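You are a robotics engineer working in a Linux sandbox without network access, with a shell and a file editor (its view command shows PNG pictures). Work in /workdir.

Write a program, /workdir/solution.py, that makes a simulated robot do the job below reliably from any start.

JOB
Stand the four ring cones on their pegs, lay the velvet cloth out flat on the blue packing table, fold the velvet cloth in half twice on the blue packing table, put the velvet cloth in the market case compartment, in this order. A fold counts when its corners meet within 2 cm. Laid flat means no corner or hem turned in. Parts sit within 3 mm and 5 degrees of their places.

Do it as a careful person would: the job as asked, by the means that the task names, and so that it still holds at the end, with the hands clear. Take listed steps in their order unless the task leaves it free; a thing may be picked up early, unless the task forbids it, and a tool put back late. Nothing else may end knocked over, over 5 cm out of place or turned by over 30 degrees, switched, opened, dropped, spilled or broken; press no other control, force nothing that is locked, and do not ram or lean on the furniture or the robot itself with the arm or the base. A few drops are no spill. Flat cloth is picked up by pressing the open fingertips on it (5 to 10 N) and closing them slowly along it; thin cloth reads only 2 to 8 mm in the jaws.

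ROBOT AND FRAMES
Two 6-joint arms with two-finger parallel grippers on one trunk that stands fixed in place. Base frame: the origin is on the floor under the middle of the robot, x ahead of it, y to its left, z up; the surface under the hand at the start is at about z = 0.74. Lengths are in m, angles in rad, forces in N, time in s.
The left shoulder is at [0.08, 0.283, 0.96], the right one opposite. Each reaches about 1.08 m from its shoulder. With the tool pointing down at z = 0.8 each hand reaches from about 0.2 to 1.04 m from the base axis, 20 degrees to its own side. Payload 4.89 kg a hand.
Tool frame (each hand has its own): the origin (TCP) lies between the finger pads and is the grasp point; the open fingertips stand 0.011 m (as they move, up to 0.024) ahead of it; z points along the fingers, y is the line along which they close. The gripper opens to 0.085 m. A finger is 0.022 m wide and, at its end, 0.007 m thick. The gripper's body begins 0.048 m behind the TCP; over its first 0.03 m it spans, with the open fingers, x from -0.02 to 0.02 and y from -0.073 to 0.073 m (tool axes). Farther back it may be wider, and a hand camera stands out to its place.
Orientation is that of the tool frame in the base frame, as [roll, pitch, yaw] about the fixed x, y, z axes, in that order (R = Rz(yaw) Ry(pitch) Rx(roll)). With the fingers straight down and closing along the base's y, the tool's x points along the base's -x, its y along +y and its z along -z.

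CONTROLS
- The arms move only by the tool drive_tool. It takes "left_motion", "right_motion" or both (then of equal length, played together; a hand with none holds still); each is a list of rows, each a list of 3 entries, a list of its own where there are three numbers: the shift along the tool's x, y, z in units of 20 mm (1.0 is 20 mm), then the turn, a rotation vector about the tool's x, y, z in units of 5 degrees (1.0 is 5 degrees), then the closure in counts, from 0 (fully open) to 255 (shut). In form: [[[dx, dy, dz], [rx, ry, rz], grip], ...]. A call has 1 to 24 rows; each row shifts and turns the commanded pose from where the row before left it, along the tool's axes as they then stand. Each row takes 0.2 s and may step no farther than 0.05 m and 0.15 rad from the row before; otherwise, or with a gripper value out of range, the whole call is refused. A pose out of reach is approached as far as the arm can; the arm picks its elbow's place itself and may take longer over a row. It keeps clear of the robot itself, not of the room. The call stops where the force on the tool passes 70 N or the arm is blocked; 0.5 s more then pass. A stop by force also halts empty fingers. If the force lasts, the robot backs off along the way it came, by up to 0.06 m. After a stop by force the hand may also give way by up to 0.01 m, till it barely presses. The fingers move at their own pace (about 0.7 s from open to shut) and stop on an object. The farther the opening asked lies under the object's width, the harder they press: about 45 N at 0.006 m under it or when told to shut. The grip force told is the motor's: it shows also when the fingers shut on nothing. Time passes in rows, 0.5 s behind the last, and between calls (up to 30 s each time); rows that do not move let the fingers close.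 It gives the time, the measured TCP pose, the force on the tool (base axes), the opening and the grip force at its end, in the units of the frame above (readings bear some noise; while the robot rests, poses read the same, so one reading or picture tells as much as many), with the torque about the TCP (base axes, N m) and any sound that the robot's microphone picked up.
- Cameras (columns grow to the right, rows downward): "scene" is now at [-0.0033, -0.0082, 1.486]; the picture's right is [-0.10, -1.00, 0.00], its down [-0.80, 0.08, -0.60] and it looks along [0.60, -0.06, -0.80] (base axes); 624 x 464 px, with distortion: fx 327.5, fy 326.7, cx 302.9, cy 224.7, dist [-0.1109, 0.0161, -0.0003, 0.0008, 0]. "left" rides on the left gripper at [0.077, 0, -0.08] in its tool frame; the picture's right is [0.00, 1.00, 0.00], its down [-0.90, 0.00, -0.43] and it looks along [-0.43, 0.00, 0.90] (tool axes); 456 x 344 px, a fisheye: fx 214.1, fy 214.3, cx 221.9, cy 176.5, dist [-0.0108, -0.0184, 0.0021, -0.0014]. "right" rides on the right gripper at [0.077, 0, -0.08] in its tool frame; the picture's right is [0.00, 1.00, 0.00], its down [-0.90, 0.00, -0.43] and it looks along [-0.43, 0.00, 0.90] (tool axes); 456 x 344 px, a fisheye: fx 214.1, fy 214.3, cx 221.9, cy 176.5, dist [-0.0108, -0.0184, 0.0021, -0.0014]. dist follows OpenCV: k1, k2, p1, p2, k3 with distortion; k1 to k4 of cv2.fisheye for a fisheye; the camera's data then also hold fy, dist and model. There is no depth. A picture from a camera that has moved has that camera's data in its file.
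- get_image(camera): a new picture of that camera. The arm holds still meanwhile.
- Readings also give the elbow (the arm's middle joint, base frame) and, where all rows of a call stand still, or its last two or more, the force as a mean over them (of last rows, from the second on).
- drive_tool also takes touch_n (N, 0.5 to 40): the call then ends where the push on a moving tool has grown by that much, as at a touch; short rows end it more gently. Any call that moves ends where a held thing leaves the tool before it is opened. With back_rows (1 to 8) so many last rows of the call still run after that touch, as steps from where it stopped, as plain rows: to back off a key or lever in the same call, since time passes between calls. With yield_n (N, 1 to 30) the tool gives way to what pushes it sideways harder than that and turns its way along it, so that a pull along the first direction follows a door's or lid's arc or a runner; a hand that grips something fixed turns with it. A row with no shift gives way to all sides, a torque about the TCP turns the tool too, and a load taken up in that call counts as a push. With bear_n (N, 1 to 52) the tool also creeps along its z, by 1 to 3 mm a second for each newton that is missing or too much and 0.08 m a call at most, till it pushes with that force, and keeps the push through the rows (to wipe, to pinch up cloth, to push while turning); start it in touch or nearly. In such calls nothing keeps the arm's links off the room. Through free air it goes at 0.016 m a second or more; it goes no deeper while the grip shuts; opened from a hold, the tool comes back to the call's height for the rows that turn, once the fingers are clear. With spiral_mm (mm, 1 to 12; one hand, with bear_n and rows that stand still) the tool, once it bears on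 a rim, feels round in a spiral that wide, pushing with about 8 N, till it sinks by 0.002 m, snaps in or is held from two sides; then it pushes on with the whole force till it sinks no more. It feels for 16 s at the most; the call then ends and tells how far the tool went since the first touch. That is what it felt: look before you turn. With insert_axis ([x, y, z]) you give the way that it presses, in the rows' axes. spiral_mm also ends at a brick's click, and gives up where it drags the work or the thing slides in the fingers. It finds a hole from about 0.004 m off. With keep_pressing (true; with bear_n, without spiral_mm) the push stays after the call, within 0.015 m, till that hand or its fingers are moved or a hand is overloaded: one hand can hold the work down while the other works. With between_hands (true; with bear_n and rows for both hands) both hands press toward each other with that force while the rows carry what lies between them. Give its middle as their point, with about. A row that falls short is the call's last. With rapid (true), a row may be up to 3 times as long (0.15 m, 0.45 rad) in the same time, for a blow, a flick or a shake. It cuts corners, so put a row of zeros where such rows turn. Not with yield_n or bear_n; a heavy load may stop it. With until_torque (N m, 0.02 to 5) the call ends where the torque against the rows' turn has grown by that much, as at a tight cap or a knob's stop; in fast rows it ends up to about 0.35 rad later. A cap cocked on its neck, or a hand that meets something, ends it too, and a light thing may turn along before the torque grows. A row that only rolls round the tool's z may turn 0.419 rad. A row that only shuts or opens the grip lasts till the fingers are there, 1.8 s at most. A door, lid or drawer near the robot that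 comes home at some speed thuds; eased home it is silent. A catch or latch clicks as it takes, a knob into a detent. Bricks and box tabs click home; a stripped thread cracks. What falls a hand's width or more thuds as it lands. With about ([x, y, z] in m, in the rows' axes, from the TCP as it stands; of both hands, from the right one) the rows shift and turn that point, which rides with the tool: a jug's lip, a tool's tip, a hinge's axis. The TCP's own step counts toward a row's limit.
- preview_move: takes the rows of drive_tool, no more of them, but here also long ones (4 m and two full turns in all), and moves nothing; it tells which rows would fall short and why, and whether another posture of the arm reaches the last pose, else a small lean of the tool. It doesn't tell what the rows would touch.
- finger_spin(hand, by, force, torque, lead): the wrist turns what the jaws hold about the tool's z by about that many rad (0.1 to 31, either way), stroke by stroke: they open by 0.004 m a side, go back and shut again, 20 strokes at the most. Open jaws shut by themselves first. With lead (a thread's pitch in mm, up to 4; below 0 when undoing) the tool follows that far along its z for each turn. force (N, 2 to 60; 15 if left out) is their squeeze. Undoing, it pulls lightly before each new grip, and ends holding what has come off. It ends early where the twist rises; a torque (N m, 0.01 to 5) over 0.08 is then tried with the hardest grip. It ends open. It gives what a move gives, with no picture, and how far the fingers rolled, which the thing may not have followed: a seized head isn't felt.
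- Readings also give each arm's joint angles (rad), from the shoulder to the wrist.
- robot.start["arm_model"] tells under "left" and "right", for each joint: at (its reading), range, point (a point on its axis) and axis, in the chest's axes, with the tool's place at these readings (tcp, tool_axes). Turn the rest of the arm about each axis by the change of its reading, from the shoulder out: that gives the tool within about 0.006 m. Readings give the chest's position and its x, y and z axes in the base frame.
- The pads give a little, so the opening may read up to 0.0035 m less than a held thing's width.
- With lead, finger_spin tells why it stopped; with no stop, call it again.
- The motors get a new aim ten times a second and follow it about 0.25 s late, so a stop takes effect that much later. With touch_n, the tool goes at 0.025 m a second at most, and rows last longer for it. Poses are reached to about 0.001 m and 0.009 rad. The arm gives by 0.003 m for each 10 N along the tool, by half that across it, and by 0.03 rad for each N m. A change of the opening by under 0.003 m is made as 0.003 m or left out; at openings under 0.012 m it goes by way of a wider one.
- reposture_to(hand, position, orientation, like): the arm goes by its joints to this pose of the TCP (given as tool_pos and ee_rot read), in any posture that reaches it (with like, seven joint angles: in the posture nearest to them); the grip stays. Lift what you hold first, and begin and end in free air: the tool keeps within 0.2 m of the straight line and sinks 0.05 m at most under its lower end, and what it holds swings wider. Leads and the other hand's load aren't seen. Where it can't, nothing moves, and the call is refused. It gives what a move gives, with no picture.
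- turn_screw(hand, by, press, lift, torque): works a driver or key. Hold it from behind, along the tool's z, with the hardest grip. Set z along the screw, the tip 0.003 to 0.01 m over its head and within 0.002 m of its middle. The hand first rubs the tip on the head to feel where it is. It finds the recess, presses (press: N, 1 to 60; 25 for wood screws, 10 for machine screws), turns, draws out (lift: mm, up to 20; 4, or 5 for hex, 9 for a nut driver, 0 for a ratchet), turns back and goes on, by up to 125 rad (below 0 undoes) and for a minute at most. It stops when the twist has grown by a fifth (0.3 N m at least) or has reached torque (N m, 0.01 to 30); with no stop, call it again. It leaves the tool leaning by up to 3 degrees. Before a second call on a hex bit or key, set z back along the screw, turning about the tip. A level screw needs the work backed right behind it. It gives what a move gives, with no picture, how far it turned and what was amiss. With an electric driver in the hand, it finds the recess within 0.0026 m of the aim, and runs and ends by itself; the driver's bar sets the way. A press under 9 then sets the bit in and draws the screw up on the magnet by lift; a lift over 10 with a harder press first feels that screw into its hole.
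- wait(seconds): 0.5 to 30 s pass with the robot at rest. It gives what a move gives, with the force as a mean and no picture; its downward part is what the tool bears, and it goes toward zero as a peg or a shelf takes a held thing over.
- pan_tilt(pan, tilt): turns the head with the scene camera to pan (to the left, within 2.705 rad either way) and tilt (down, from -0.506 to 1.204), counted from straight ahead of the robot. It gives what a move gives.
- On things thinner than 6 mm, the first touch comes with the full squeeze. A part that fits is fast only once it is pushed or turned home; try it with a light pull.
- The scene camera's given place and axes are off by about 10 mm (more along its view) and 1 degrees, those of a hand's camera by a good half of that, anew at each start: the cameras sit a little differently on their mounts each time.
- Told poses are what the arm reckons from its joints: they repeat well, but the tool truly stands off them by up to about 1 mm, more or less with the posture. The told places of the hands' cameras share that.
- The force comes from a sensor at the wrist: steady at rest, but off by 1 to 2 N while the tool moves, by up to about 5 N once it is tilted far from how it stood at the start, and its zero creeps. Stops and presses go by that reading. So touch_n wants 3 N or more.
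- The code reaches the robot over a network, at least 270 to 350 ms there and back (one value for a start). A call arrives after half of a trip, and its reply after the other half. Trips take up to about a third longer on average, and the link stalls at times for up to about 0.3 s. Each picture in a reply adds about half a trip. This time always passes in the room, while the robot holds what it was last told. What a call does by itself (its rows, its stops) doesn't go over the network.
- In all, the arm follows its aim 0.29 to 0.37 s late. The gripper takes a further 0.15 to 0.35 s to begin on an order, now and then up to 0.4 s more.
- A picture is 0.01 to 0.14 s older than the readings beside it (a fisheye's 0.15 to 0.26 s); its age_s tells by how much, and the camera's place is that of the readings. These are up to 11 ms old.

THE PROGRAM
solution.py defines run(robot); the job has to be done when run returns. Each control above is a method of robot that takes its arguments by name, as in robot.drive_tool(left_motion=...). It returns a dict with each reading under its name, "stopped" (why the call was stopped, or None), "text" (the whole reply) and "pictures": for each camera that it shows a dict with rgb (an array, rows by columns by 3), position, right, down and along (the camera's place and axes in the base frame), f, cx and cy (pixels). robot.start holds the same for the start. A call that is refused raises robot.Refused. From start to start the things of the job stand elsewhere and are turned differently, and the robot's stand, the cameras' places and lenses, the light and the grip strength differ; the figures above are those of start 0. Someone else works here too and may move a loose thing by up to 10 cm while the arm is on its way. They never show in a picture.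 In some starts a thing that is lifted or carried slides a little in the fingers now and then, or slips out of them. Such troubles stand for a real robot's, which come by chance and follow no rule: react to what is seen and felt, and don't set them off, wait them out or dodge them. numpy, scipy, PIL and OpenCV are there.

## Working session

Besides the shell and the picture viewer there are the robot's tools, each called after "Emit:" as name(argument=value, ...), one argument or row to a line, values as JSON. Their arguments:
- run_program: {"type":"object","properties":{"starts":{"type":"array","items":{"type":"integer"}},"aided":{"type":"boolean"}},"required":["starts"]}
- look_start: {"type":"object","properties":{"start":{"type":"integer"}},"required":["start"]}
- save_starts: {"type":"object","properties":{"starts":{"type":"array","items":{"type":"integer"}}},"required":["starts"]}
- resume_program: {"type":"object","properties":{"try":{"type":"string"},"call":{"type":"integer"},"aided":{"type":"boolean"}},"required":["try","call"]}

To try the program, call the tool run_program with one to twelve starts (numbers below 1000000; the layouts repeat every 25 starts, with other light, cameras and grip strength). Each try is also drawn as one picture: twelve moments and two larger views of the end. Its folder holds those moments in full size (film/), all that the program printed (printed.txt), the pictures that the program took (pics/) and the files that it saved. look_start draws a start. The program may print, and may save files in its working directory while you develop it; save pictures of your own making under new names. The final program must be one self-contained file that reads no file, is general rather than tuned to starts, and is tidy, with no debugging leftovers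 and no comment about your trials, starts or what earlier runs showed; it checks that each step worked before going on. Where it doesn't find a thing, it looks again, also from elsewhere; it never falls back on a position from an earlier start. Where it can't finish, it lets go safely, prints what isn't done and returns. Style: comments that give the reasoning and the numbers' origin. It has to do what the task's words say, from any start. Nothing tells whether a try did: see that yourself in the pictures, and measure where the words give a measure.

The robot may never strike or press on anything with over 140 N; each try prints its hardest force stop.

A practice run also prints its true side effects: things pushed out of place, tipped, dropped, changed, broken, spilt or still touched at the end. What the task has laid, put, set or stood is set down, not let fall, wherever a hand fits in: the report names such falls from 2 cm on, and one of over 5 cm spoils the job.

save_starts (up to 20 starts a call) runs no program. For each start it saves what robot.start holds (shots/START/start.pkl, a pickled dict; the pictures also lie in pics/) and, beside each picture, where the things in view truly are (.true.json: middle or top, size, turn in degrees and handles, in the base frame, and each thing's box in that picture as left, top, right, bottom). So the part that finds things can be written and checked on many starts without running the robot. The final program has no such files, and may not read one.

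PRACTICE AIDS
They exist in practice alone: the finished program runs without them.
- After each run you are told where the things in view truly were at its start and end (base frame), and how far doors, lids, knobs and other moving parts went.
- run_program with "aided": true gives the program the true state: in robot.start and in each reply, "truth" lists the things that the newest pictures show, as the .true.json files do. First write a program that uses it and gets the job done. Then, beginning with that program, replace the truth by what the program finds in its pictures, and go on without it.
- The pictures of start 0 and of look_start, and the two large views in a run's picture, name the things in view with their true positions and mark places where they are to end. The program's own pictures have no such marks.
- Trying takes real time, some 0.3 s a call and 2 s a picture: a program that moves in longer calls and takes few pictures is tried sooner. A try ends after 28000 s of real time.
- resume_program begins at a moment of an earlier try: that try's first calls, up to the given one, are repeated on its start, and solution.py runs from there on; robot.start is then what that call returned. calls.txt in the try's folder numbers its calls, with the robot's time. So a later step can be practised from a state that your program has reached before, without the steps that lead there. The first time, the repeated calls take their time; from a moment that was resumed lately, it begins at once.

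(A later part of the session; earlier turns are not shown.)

View /workdir/view/a.png

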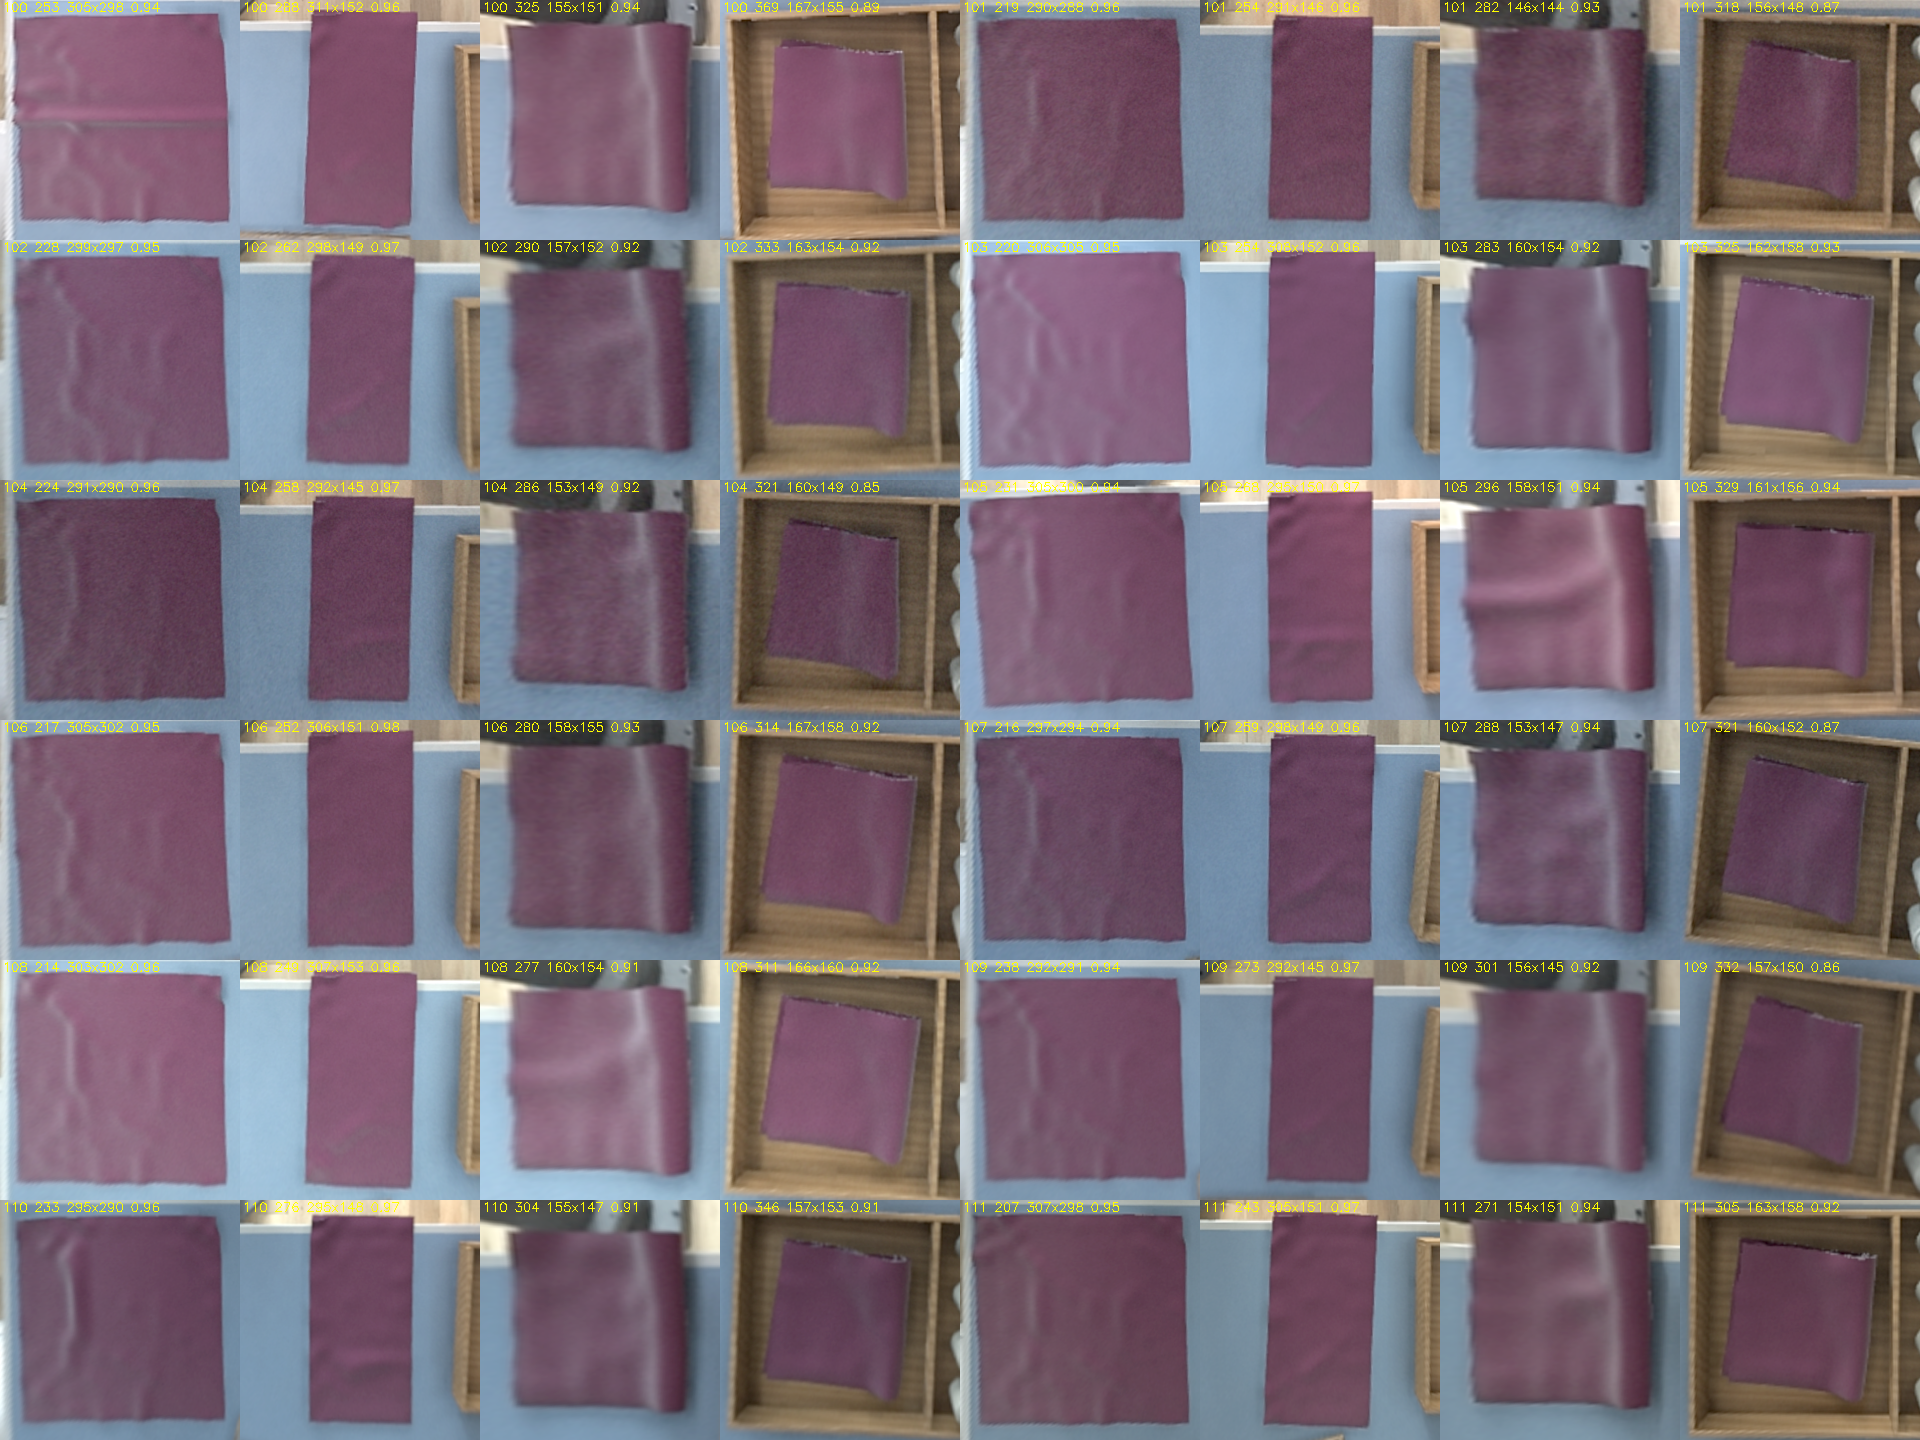

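Emit:
run_program(
  starts=[112,113,114,115,116,117,118,119,120,121,122,123],
  aided=false,
)

```text
start 112: the program ran to its end; ended at 648 s after 276 calls; force stops 0; side effects: none; picture: runs/072_start112/film.png
truly, at the start (base frame, m): market case middle [0.628, 0.128, 0.756], turned -134.0 degrees; ring cone middle [0.841, 0.082, 0.786], turned 159.0 degrees; ring cone middle [0.818, 0.023, 0.786], turned 159.0 degrees; ring cone middle [0.796, -0.037, 0.786], turned 159.0 degrees; ring cone middle [0.773, -0.097, 0.786], turned 159.0 degrees; velvet cloth middle [0.949, 0.301, 0.755], its own corners [[0.97, 0.364, 0.741], [0.883, 0.323, 0.741], [0.879, 0.163, 0.741], [1.029, 0.34, 0.741]], 35% lying open; blue packing table top [0.902, 0.23, 0.74], turned 135.0 degrees; market case compartment top [0.602, 0.1, 0.746], turned -134.0 degrees; grey cone board middle [0.807, -0.007, 0.743], turned -111.0 degrees
truly, at the end (base frame, m): market case middle [0.628, 0.132, 0.756], turned -132.0 degrees; ring cone middle [0.635, 0.257, 0.786], turned -170.0 degrees; ring cone middle [0.674, 0.222, 0.786], turned 131.0 degrees; ring cone middle [0.713, 0.188, 0.786], turned 140.0 degrees; ring cone middle [0.751, 0.153, 0.786], turned 170.0 degrees; velvet cloth middle [0.598, 0.102, 0.752], its own corners [[0.502, 0.114, 0.756], [0.502, 0.118, 0.747], [0.501, 0.117, 0.748], [0.504, 0.116, 0.751]], 25% lying open; blue packing table top [0.902, 0.23, 0.74], turned 135.0 degrees; market case compartment top [0.602, 0.103, 0.746], turned -132.0 degrees; grey cone board middle [0.807, -0.007, 0.743], turned -111.0 degrees
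The cones are on their pegs, and the cloth lies folded twice in the compartment.

start 113: the program ran to its end; ended at 748 s after 297 calls; force stops 0; side effects: none; picture: runs/072_start113/film.png
truly, at the start (base frame, m): market case middle [0.635, 0.139, 0.756], turned -129.0 degrees; ring cone middle [0.876, 0.061, 0.786], turned 123.0 degrees; ring cone middle [0.822, 0.026, 0.786], turned 123.0 degrees; ring cone middle [0.768, -0.009, 0.786], turned 123.0 degrees; ring cone middle [0.715, -0.044, 0.786], turned 123.0 degrees; velvet cloth middle [0.949, 0.301, 0.755], its own corners [[0.97, 0.364, 0.741], [0.883, 0.323, 0.741], [0.879, 0.163, 0.741], [1.029, 0.34, 0.741]], 35% lying open; blue packing table top [0.902, 0.23, 0.74], turned 135.0 degrees; market case compartment top [0.61, 0.109, 0.746], turned -129.0 degrees; grey cone board middle [0.795, 0.008, 0.743], turned -147.0 degrees
truly, at the end (base frame, m): market case middle [0.633, 0.145, 0.756], turned -127.0 degrees; ring cone middle [0.63, 0.271, 0.786], turned -95.0 degrees; ring cone middle [0.671, 0.239, 0.786], turned -135.0 degrees; ring cone middle [0.713, 0.208, 0.786], turned 134.0 degrees; ring cone middle [0.755, 0.177, 0.786], turned 134.0 degrees; velvet cloth middle [0.611, 0.119, 0.751], its own corners [[0.518, 0.113, 0.757], [0.51, 0.114, 0.747], [0.507, 0.113, 0.748], [0.518, 0.114, 0.75]], 27% lying open; blue packing table top [0.902, 0.23, 0.74], turned 135.0 degrees; market case compartment top [0.61, 0.114, 0.746], turned -127.0 degrees; grey cone board middle [0.795, 0.01, 0.743], turned -148.0 degrees
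The cones are on their pegs, and the cloth lies folded twice in the compartment.

start 114: the program ran to its end; ended at 664 s after 286 calls; force stops 0; side effects: none; picture: runs/072_start114/film.png
truly, at the start (base frame, m): market case middle [0.647, 0.14, 0.756], turned -130.0 degrees; ring cone middle [0.842, 0.095, 0.786], turned 144.0 degrees; ring cone middle [0.804, 0.043, 0.786], turned 144.0 degrees; ring cone middle [0.766, -0.008, 0.786], turned 144.0 degrees; ring cone middle [0.728, -0.06, 0.786], turned 144.0 degrees; velvet cloth middle [0.949, 0.301, 0.755], its own corners [[0.97, 0.364, 0.741], [0.883, 0.323, 0.741], [0.879, 0.163, 0.741], [1.029, 0.34, 0.741]], 35% lying open; blue packing table top [0.902, 0.23, 0.74], turned 135.0 degrees; market case compartment top [0.622, 0.11, 0.746], turned -130.0 degrees; grey cone board middle [0.785, 0.018, 0.743], turned -126.0 degrees
truly, at the end (base frame, m): market case middle [0.641, 0.146, 0.756], turned -127.0 degrees; ring cone middle [0.639, 0.271, 0.786], turned -175.0 degrees; ring cone middle [0.68, 0.24, 0.786], turned 146.0 degrees; ring cone middle [0.721, 0.208, 0.786], turned 146.0 degrees; ring cone middle [0.762, 0.177, 0.786], turned 155.0 degrees; velvet cloth middle [0.615, 0.115, 0.753], its own corners [[0.52, 0.113, 0.756], [0.517, 0.123, 0.747], [0.515, 0.12, 0.748], [0.521, 0.116, 0.75]], 25% lying open; blue packing table top [0.902, 0.23, 0.74], turned 135.0 degrees; market case compartment top [0.617, 0.115, 0.746], turned -127.0 degrees; grey cone board middle [0.786, 0.017, 0.743], turned -126.0 degrees
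The cones are on their pegs, and the cloth lies folded twice in the compartment.

start 115: the program ran to its end; ended at 666 s after 285 calls; force stops 0; side effects: none; picture: runs/072_start115/film.png
truly, at the start (base frame, m): market case middle [0.617, 0.128, 0.756], turned -138.0 degrees; ring cone middle [0.822, 0.076, 0.786], turned 161.0 degrees; ring cone middle [0.801, 0.016, 0.786], turned 161.0 degrees; ring cone middle [0.78, -0.045, 0.786], turned 161.0 degrees; ring cone middle [0.759, -0.105, 0.786], turned 161.0 degrees; velvet cloth middle [0.949, 0.301, 0.755], its own corners [[0.97, 0.364, 0.741], [0.883, 0.323, 0.741], [0.879, 0.163, 0.741], [1.029, 0.34, 0.741]], 35% lying open; blue packing table top [0.902, 0.23, 0.74], turned 135.0 degrees; market case compartment top [0.588, 0.102, 0.746], turned -138.0 degrees; grey cone board middle [0.791, -0.015, 0.743], turned -109.0 degrees
truly, at the end (base frame, m): market case middle [0.619, 0.13, 0.756], turned -139.0 degrees; ring cone middle [0.641, 0.253, 0.786], turned 170.0 degrees; ring cone middle [0.676, 0.214, 0.786], turned 130.0 degrees; ring cone middle [0.71, 0.175, 0.786], turned 130.0 degrees; ring cone middle [0.744, 0.136, 0.786], turned 159.0 degrees; velvet cloth middle [0.588, 0.105, 0.752], its own corners [[0.494, 0.123, 0.752], [0.492, 0.126, 0.747], [0.488, 0.124, 0.748], [0.495, 0.125, 0.751]], 25% lying open; blue packing table top [0.902, 0.23, 0.74], turned 135.0 degrees; market case compartment top [0.59, 0.104, 0.746], turned -139.0 degrees; grey cone board middle [0.79, -0.014, 0.743], turned -109.0 degrees
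The cones are on their pegs, and the cloth lies folded twice in the compartment.

start 116: the program ran to its end; ended at 628 s after 270 calls; force stops 0; side effects: none; picture: runs/072_start116/film.png
truly, at the start (base frame, m): market case middle [0.638, 0.148, 0.756], turned -136.0 degrees; ring cone middle [0.89, 0.094, 0.786], turned 133.0 degrees; ring cone middle [0.843, 0.051, 0.786], turned 133.0 degrees; ring cone middle [0.796, 0.007, 0.786], turned 133.0 degrees; ring cone middle [0.749, -0.036, 0.786], turned 133.0 degrees; velvet cloth middle [0.949, 0.301, 0.755], its own corners [[0.97, 0.364, 0.741], [0.883, 0.323, 0.741], [0.879, 0.163, 0.741], [1.029, 0.34, 0.741]], 35% lying open; blue packing table top [0.902, 0.23, 0.74], turned 135.0 degrees; market case compartment top [0.61, 0.121, 0.746], turned -136.0 degrees; grey cone board middle [0.82, 0.029, 0.743], turned -137.0 degrees
truly, at the end (base frame, m): market case middle [0.637, 0.147, 0.756], turned -136.0 degrees; ring cone middle [0.653, 0.272, 0.786], turned 173.0 degrees; ring cone middle [0.689, 0.235, 0.786], turned 133.0 degrees; ring cone middle [0.725, 0.198, 0.786], turned 133.0 degrees; ring cone middle [0.761, 0.16, 0.786], turned 133.0 degrees; velvet cloth middle [0.606, 0.121, 0.752], its own corners [[0.512, 0.138, 0.755], [0.511, 0.139, 0.747], [0.508, 0.139, 0.748], [0.513, 0.14, 0.751]], 25% lying open; blue packing table top [0.902, 0.23, 0.74], turned 135.0 degrees; market case compartment top [0.609, 0.12, 0.746], turned -136.0 degrees; grey cone board middle [0.82, 0.029, 0.743], turned -137.0 degrees
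The cones are on their pegs, and the cloth lies folded twice in the compartment.

start 117: the program ran to its end; ended at 855 s after 349 calls; force stops 0; side effects: none; picture: runs/072_start117/film.png
truly, at the start (base frame, m): market case middle [0.627, 0.116, 0.756], turned -134.0 degrees; ring cone middle [0.833, 0.08, 0.786], turned 132.0 degrees; ring cone middle [0.785, 0.037, 0.786], turned 132.0 degrees; ring cone middle [0.737, -0.006, 0.786], turned 132.0 degrees; ring cone middle [0.689, -0.048, 0.786], turned 132.0 degrees; velvet cloth middle [0.949, 0.301, 0.755], its own corners [[0.97, 0.364, 0.741], [0.883, 0.323, 0.741], [0.879, 0.163, 0.741], [1.029, 0.34, 0.741]], 35% lying open; blue packing table top [0.902, 0.23, 0.74], turned 135.0 degrees; market case compartment top [0.6, 0.088, 0.746], turned -134.0 degrees; grey cone board middle [0.761, 0.016, 0.743], turned -138.0 degrees
truly, at the end (base frame, m): market case middle [0.625, 0.119, 0.756], turned -132.0 degrees; ring cone middle [0.634, 0.244, 0.786], turned 174.0 degrees; ring cone middle [0.672, 0.209, 0.786], turned -134.0 degrees; ring cone middle [0.711, 0.175, 0.786], turned -137.0 degrees; ring cone middle [0.749, 0.14, 0.786], turned 143.0 degrees; velvet cloth middle [0.596, 0.092, 0.751], its own corners [[0.501, 0.099, 0.758], [0.497, 0.102, 0.747], [0.494, 0.099, 0.748], [0.504, 0.1, 0.756]], 26% lying open; blue packing table top [0.902, 0.23, 0.74], turned 135.0 degrees; market case compartment top [0.599, 0.09, 0.746], turned -132.0 degrees; grey cone board middle [0.762, 0.016, 0.743], turned -138.0 degrees
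cloth, trying again: a hand has no cloth, or too much of it
The cones are on their pegs, and the cloth lies folded twice in the compartment.

start 118: the program ran to its end; ended at 2225 s after 872 calls; force stops 1, the hardest at 70 N; side effects: none; picture: runs/072_start118/film.png
truly, at the start (base frame, m): market case middle [0.634, 0.156, 0.756], turned -136.0 degrees; ring cone middle [0.892, 0.071, 0.786], turned 136.0 degrees; ring cone middle [0.848, 0.024, 0.786], turned 136.0 degrees; ring cone middle [0.804, -0.022, 0.786], turned 136.0 degrees; ring cone middle [0.76, -0.068, 0.786], turned 136.0 degrees; velvet cloth middle [0.949, 0.301, 0.755], its own corners [[0.97, 0.364, 0.741], [0.883, 0.323, 0.741], [0.879, 0.163, 0.741], [1.029, 0.34, 0.741]], 35% lying open; blue packing table top [0.902, 0.23, 0.74], turned 135.0 degrees; market case compartment top [0.606, 0.129, 0.746], turned -136.0 degrees; grey cone board middle [0.826, 0.001, 0.743], turned -134.0 degrees
truly, at the end (base frame, m): market case middle [0.632, 0.159, 0.756], turned -135.0 degrees; ring cone middle [0.645, 0.284, 0.786], turned 178.0 degrees; ring cone middle [0.682, 0.247, 0.786], turned -98.0 degrees; ring cone middle [0.719, 0.211, 0.786], turned 137.0 degrees; ring cone middle [0.756, 0.175, 0.786], turned 137.0 degrees; velvet cloth middle [0.603, 0.138, 0.751], its own corners [[0.503, 0.14, 0.751], [0.507, 0.148, 0.751], [0.515, 0.138, 0.771], [0.521, 0.142, 0.767]], 27% lying open; blue packing table top [0.902, 0.23, 0.74], turned 135.0 degrees; market case compartment top [0.604, 0.132, 0.746], turned -135.0 degrees; grey cone board middle [0.826, 0.001, 0.743], turned -134.0 degrees
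cones, trying again: something slipped from the fingers
cloth, trying again: stopped in row 1 (right hand): the force on the tool passed its limit at 70 N (the readings are from after the stop); the commanded pose is now the measured one
cloth, trying again: the cloth didn't hang open
cloth, trying again: a hand has no cloth, or too much of it
cloth, trying again: the cloth didn't hang open
cloth, trying again: the cloth didn't hang open
cloth, trying again: something slipped from the fingers
The cones are on their pegs, and the cloth lies folded twice in the compartment.

start 119: the program ran to its end; ended at 769 s after 294 calls; force stops 0; side effects: none; picture: runs/072_start119/film.png
truly, at the start (base frame, m): market case middle [0.603, 0.124, 0.756], turned -134.0 degrees; ring cone middle [0.882, 0.034, 0.786], turned 110.0 degrees; ring cone middle [0.822, 0.012, 0.786], turned 110.0 degrees; ring cone middle [0.762, -0.011, 0.786], turned 110.0 degrees; ring cone middle [0.702, -0.033, 0.786], turned 110.0 degrees; velvet cloth middle [0.949, 0.301, 0.755], its own corners [[0.97, 0.364, 0.741], [0.883, 0.323, 0.741], [0.879, 0.163, 0.741], [1.029, 0.34, 0.741]], 35% lying open; blue packing table top [0.902, 0.23, 0.74], turned 135.0 degrees; market case compartment top [0.576, 0.096, 0.746], turned -134.0 degrees; grey cone board middle [0.792, 0.001, 0.743], turned -160.0 degrees
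truly, at the end (base frame, m): market case middle [0.606, 0.127, 0.756], turned -133.0 degrees; ring cone middle [0.617, 0.251, 0.786], turned -118.0 degrees; ring cone middle [0.655, 0.216, 0.786], turned -159.0 degrees; ring cone middle [0.692, 0.181, 0.786], turned -159.0 degrees; ring cone middle [0.73, 0.145, 0.786], turned 111.0 degrees; velvet cloth middle [0.577, 0.098, 0.752], its own corners [[0.481, 0.11, 0.756], [0.48, 0.113, 0.747], [0.479, 0.111, 0.748], [0.483, 0.112, 0.75]], 24% lying open; blue packing table top [0.902, 0.23, 0.74], turned 135.0 degrees; market case compartment top [0.579, 0.098, 0.746], turned -133.0 degrees; grey cone board middle [0.792, -0.001, 0.743], turned -159.0 degrees
The cones are on their pegs, and the cloth lies folded twice in the compartment.

start 120: the program ran to its end; ended at 610 s after 272 calls; force stops 0; side effects: none; picture: runs/072_start120/film.png
truly, at the start (base frame, m): market case middle [0.608, 0.112, 0.756], turned -135.0 degrees; ring cone middle [0.876, 0.095, 0.786], turned 160.0 degrees; ring cone middle [0.854, 0.035, 0.786], turned 160.0 degrees; ring cone middle [0.832, -0.025, 0.786], turned 160.0 degrees; ring cone middle [0.81, -0.085, 0.786], turned 160.0 degrees; velvet cloth middle [0.949, 0.301, 0.755], its own corners [[0.97, 0.364, 0.741], [0.883, 0.323, 0.741], [0.879, 0.163, 0.741], [1.029, 0.34, 0.741]], 35% lying open; blue packing table top [0.902, 0.23, 0.74], turned 135.0 degrees; market case compartment top [0.58, 0.084, 0.746], turned -135.0 degrees; grey cone board middle [0.843, 0.005, 0.743], turned -110.0 degrees
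truly, at the end (base frame, m): market case middle [0.606, 0.109, 0.756], turned -135.0 degrees; ring cone middle [0.62, 0.233, 0.786], turned 170.0 degrees; ring cone middle [0.657, 0.196, 0.786], turned 130.0 degrees; ring cone middle [0.694, 0.16, 0.786], turned 127.0 degrees; ring cone middle [0.73, 0.123, 0.786], turned 159.0 degrees; velvet cloth middle [0.575, 0.083, 0.752], its own corners [[0.48, 0.097, 0.756], [0.478, 0.098, 0.747], [0.474, 0.095, 0.748], [0.482, 0.098, 0.751]], 25% lying open; blue packing table top [0.902, 0.23, 0.74], turned 135.0 degrees; market case compartment top [0.578, 0.081, 0.746], turned -135.0 degrees; grey cone board middle [0.843, 0.005, 0.743], turned -110.0 degrees
The cones are on their pegs, and the cloth lies folded twice in the compartment.

start 121: the program ran to its end; ended at 638 s after 270 calls; force stops 0; side effects: none; picture: runs/072_start121/film.png
truly, at the start (base frame, m): market case middle [0.664, 0.152, 0.756], turned -135.0 degrees; ring cone middle [0.881, 0.067, 0.786], turned 159.0 degrees; ring cone middle [0.858, 0.007, 0.786], turned 159.0 degrees; ring cone middle [0.835, -0.053, 0.786], turned 159.0 degrees; ring cone middle [0.812, -0.113, 0.786], turned 159.0 degrees; velvet cloth middle [0.949, 0.301, 0.755], its own corners [[0.97, 0.364, 0.741], [0.883, 0.323, 0.741], [0.879, 0.163, 0.741], [1.029, 0.34, 0.741]], 35% lying open; blue packing table top [0.902, 0.23, 0.74], turned 135.0 degrees; market case compartment top [0.636, 0.125, 0.746], turned -135.0 degrees; grey cone board middle [0.846, -0.023, 0.743], turned -111.0 degrees
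truly, at the end (base frame, m): market case middle [0.659, 0.154, 0.756], turned -134.0 degrees; ring cone middle [0.671, 0.278, 0.786], turned 180.0 degrees; ring cone middle [0.708, 0.242, 0.786], turned 140.0 degrees; ring cone middle [0.745, 0.206, 0.786], turned 130.0 degrees; ring cone middle [0.783, 0.17, 0.786], turned -70.0 degrees; velvet cloth middle [0.627, 0.125, 0.753], its own corners [[0.533, 0.133, 0.753], [0.534, 0.148, 0.747], [0.529, 0.145, 0.748], [0.534, 0.137, 0.751]], 25% lying open; blue packing table top [0.902, 0.23, 0.74], turned 135.0 degrees; market case compartment top [0.632, 0.126, 0.746], turned -134.0 degrees
The cones are on their pegs, and the cloth lies folded twice in the compartment.

start 122: the program ran to its end; ended at 620 s after 272 calls; force stops 0; side effects: none; picture: runs/072_start122/film.png
truly, at the start (base frame, m): market case middle [0.617, 0.123, 0.756], turned -133.0 degrees; ring cone middle [0.825, 0.072, 0.786], turned 154.0 degrees; ring cone middle [0.797, 0.015, 0.786], turned 154.0 degrees; ring cone middle [0.769, -0.043, 0.786], turned 154.0 degrees; ring cone middle [0.741, -0.1, 0.786], turned 154.0 degrees; velvet cloth middle [0.949, 0.301, 0.755], its own corners [[0.97, 0.364, 0.741], [0.883, 0.323, 0.741], [0.879, 0.163, 0.741], [1.029, 0.34, 0.741]], 35% lying open; blue packing table top [0.902, 0.23, 0.74], turned 135.0 degrees; market case compartment top [0.59, 0.094, 0.746], turned -133.0 degrees; grey cone board middle [0.783, -0.014, 0.743], turned -116.0 degrees
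truly, at the end (base frame, m): market case middle [0.613, 0.13, 0.756], turned -130.0 degrees; ring cone middle [0.616, 0.255, 0.786], turned -173.0 degrees; ring cone middle [0.655, 0.222, 0.786], turned 137.0 degrees; ring cone middle [0.696, 0.189, 0.786], turned 136.0 degrees; ring cone middle [0.736, 0.156, 0.786], turned 166.0 degrees; velvet cloth middle [0.586, 0.1, 0.751], its own corners [[0.49, 0.102, 0.752], [0.487, 0.104, 0.747], [0.483, 0.102, 0.748], [0.493, 0.103, 0.75]], 26% lying open; blue packing table top [0.902, 0.23, 0.74], turned 135.0 degrees; market case compartment top [0.588, 0.1, 0.746], turned -130.0 degrees; grey cone board middle [0.783, -0.014, 0.743], turned -116.0 degrees
The cones are on their pegs, and the cloth lies folded twice in the compartment.

start 123: the program ran to its end; ended at 804 s after 326 calls; force stops 0; side effects: none; picture: runs/072_start123/film.png
truly, at the start (base frame, m): market case middle [0.654, 0.142, 0.756], turned -136.0 degrees; ring cone middle [0.857, 0.074, 0.786], turned 127.0 degrees; ring cone middle [0.806, 0.036, 0.786], turned 127.0 degrees; ring cone middle [0.754, -0.003, 0.786], turned 127.0 degrees; ring cone middle [0.703, -0.041, 0.786], turned 127.0 degrees; velvet cloth middle [0.949, 0.301, 0.755], its own corners [[0.97, 0.364, 0.741], [0.883, 0.323, 0.741], [0.879, 0.163, 0.741], [1.029, 0.34, 0.741]], 35% lying open; blue packing table top [0.902, 0.23, 0.74], turned 135.0 degrees; market case compartment top [0.626, 0.115, 0.746], turned -136.0 degrees; grey cone board middle [0.78, 0.017, 0.743], turned -143.0 degrees
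truly, at the end (base frame, m): market case middle [0.653, 0.145, 0.756], turned -136.0 degrees; ring cone middle [0.669, 0.269, 0.786], turned 178.0 degrees; ring cone middle [0.705, 0.232, 0.786], turned -143.0 degrees; ring cone middle [0.741, 0.195, 0.786], turned -142.0 degrees; ring cone middle [0.778, 0.157, 0.786], turned 127.0 degrees; velvet cloth middle [0.627, 0.119, 0.751], its own corners [[0.533, 0.131, 0.753], [0.529, 0.132, 0.747], [0.523, 0.13, 0.748], [0.533, 0.132, 0.751]], 26% lying open; blue packing table top [0.902, 0.23, 0.74], turned 135.0 degrees; market case compartment top [0.625, 0.117, 0.746], turned -136.0 degrees; grey cone board middle [0.78, 0.017, 0.743], turned -143.0 degrees
The cones are on their pegs, and the cloth lies folded twice in the compartment.
```

```bash
cd /workdir; cmp solution.py dev/final_071.py && echo same; ls runs/072_start118; cat runs/072_start118/printed.txt; wc -l src/*.py
```

```text
same
calls.txt
film
film.png
pics
printed.txt
solution.py
cones, trying again: something slipped from the fingers
cloth, trying again: stopped in row 1 (right hand): the force on the tool passed its limit at 70 N (the readings are from after the stop); the commanded pose is now the measured one
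cloth, trying again: the cloth didn't hang open
cloth, trying again: a hand has no cloth, or too much of it
cloth, trying again: the cloth didn't hang open
cloth, trying again: the cloth didn't hang open
cloth, trying again: something slipped from the fingers
The cones are on their pegs, and the cloth lies folded twice in the compartment.
   266 src/a_core.py
   551 src/b_see.py
   189 src/c_job.py
   312 src/cc_cones.py
   632 src/d_cloth.py
    16 src/z_run.py
  1966 total
```

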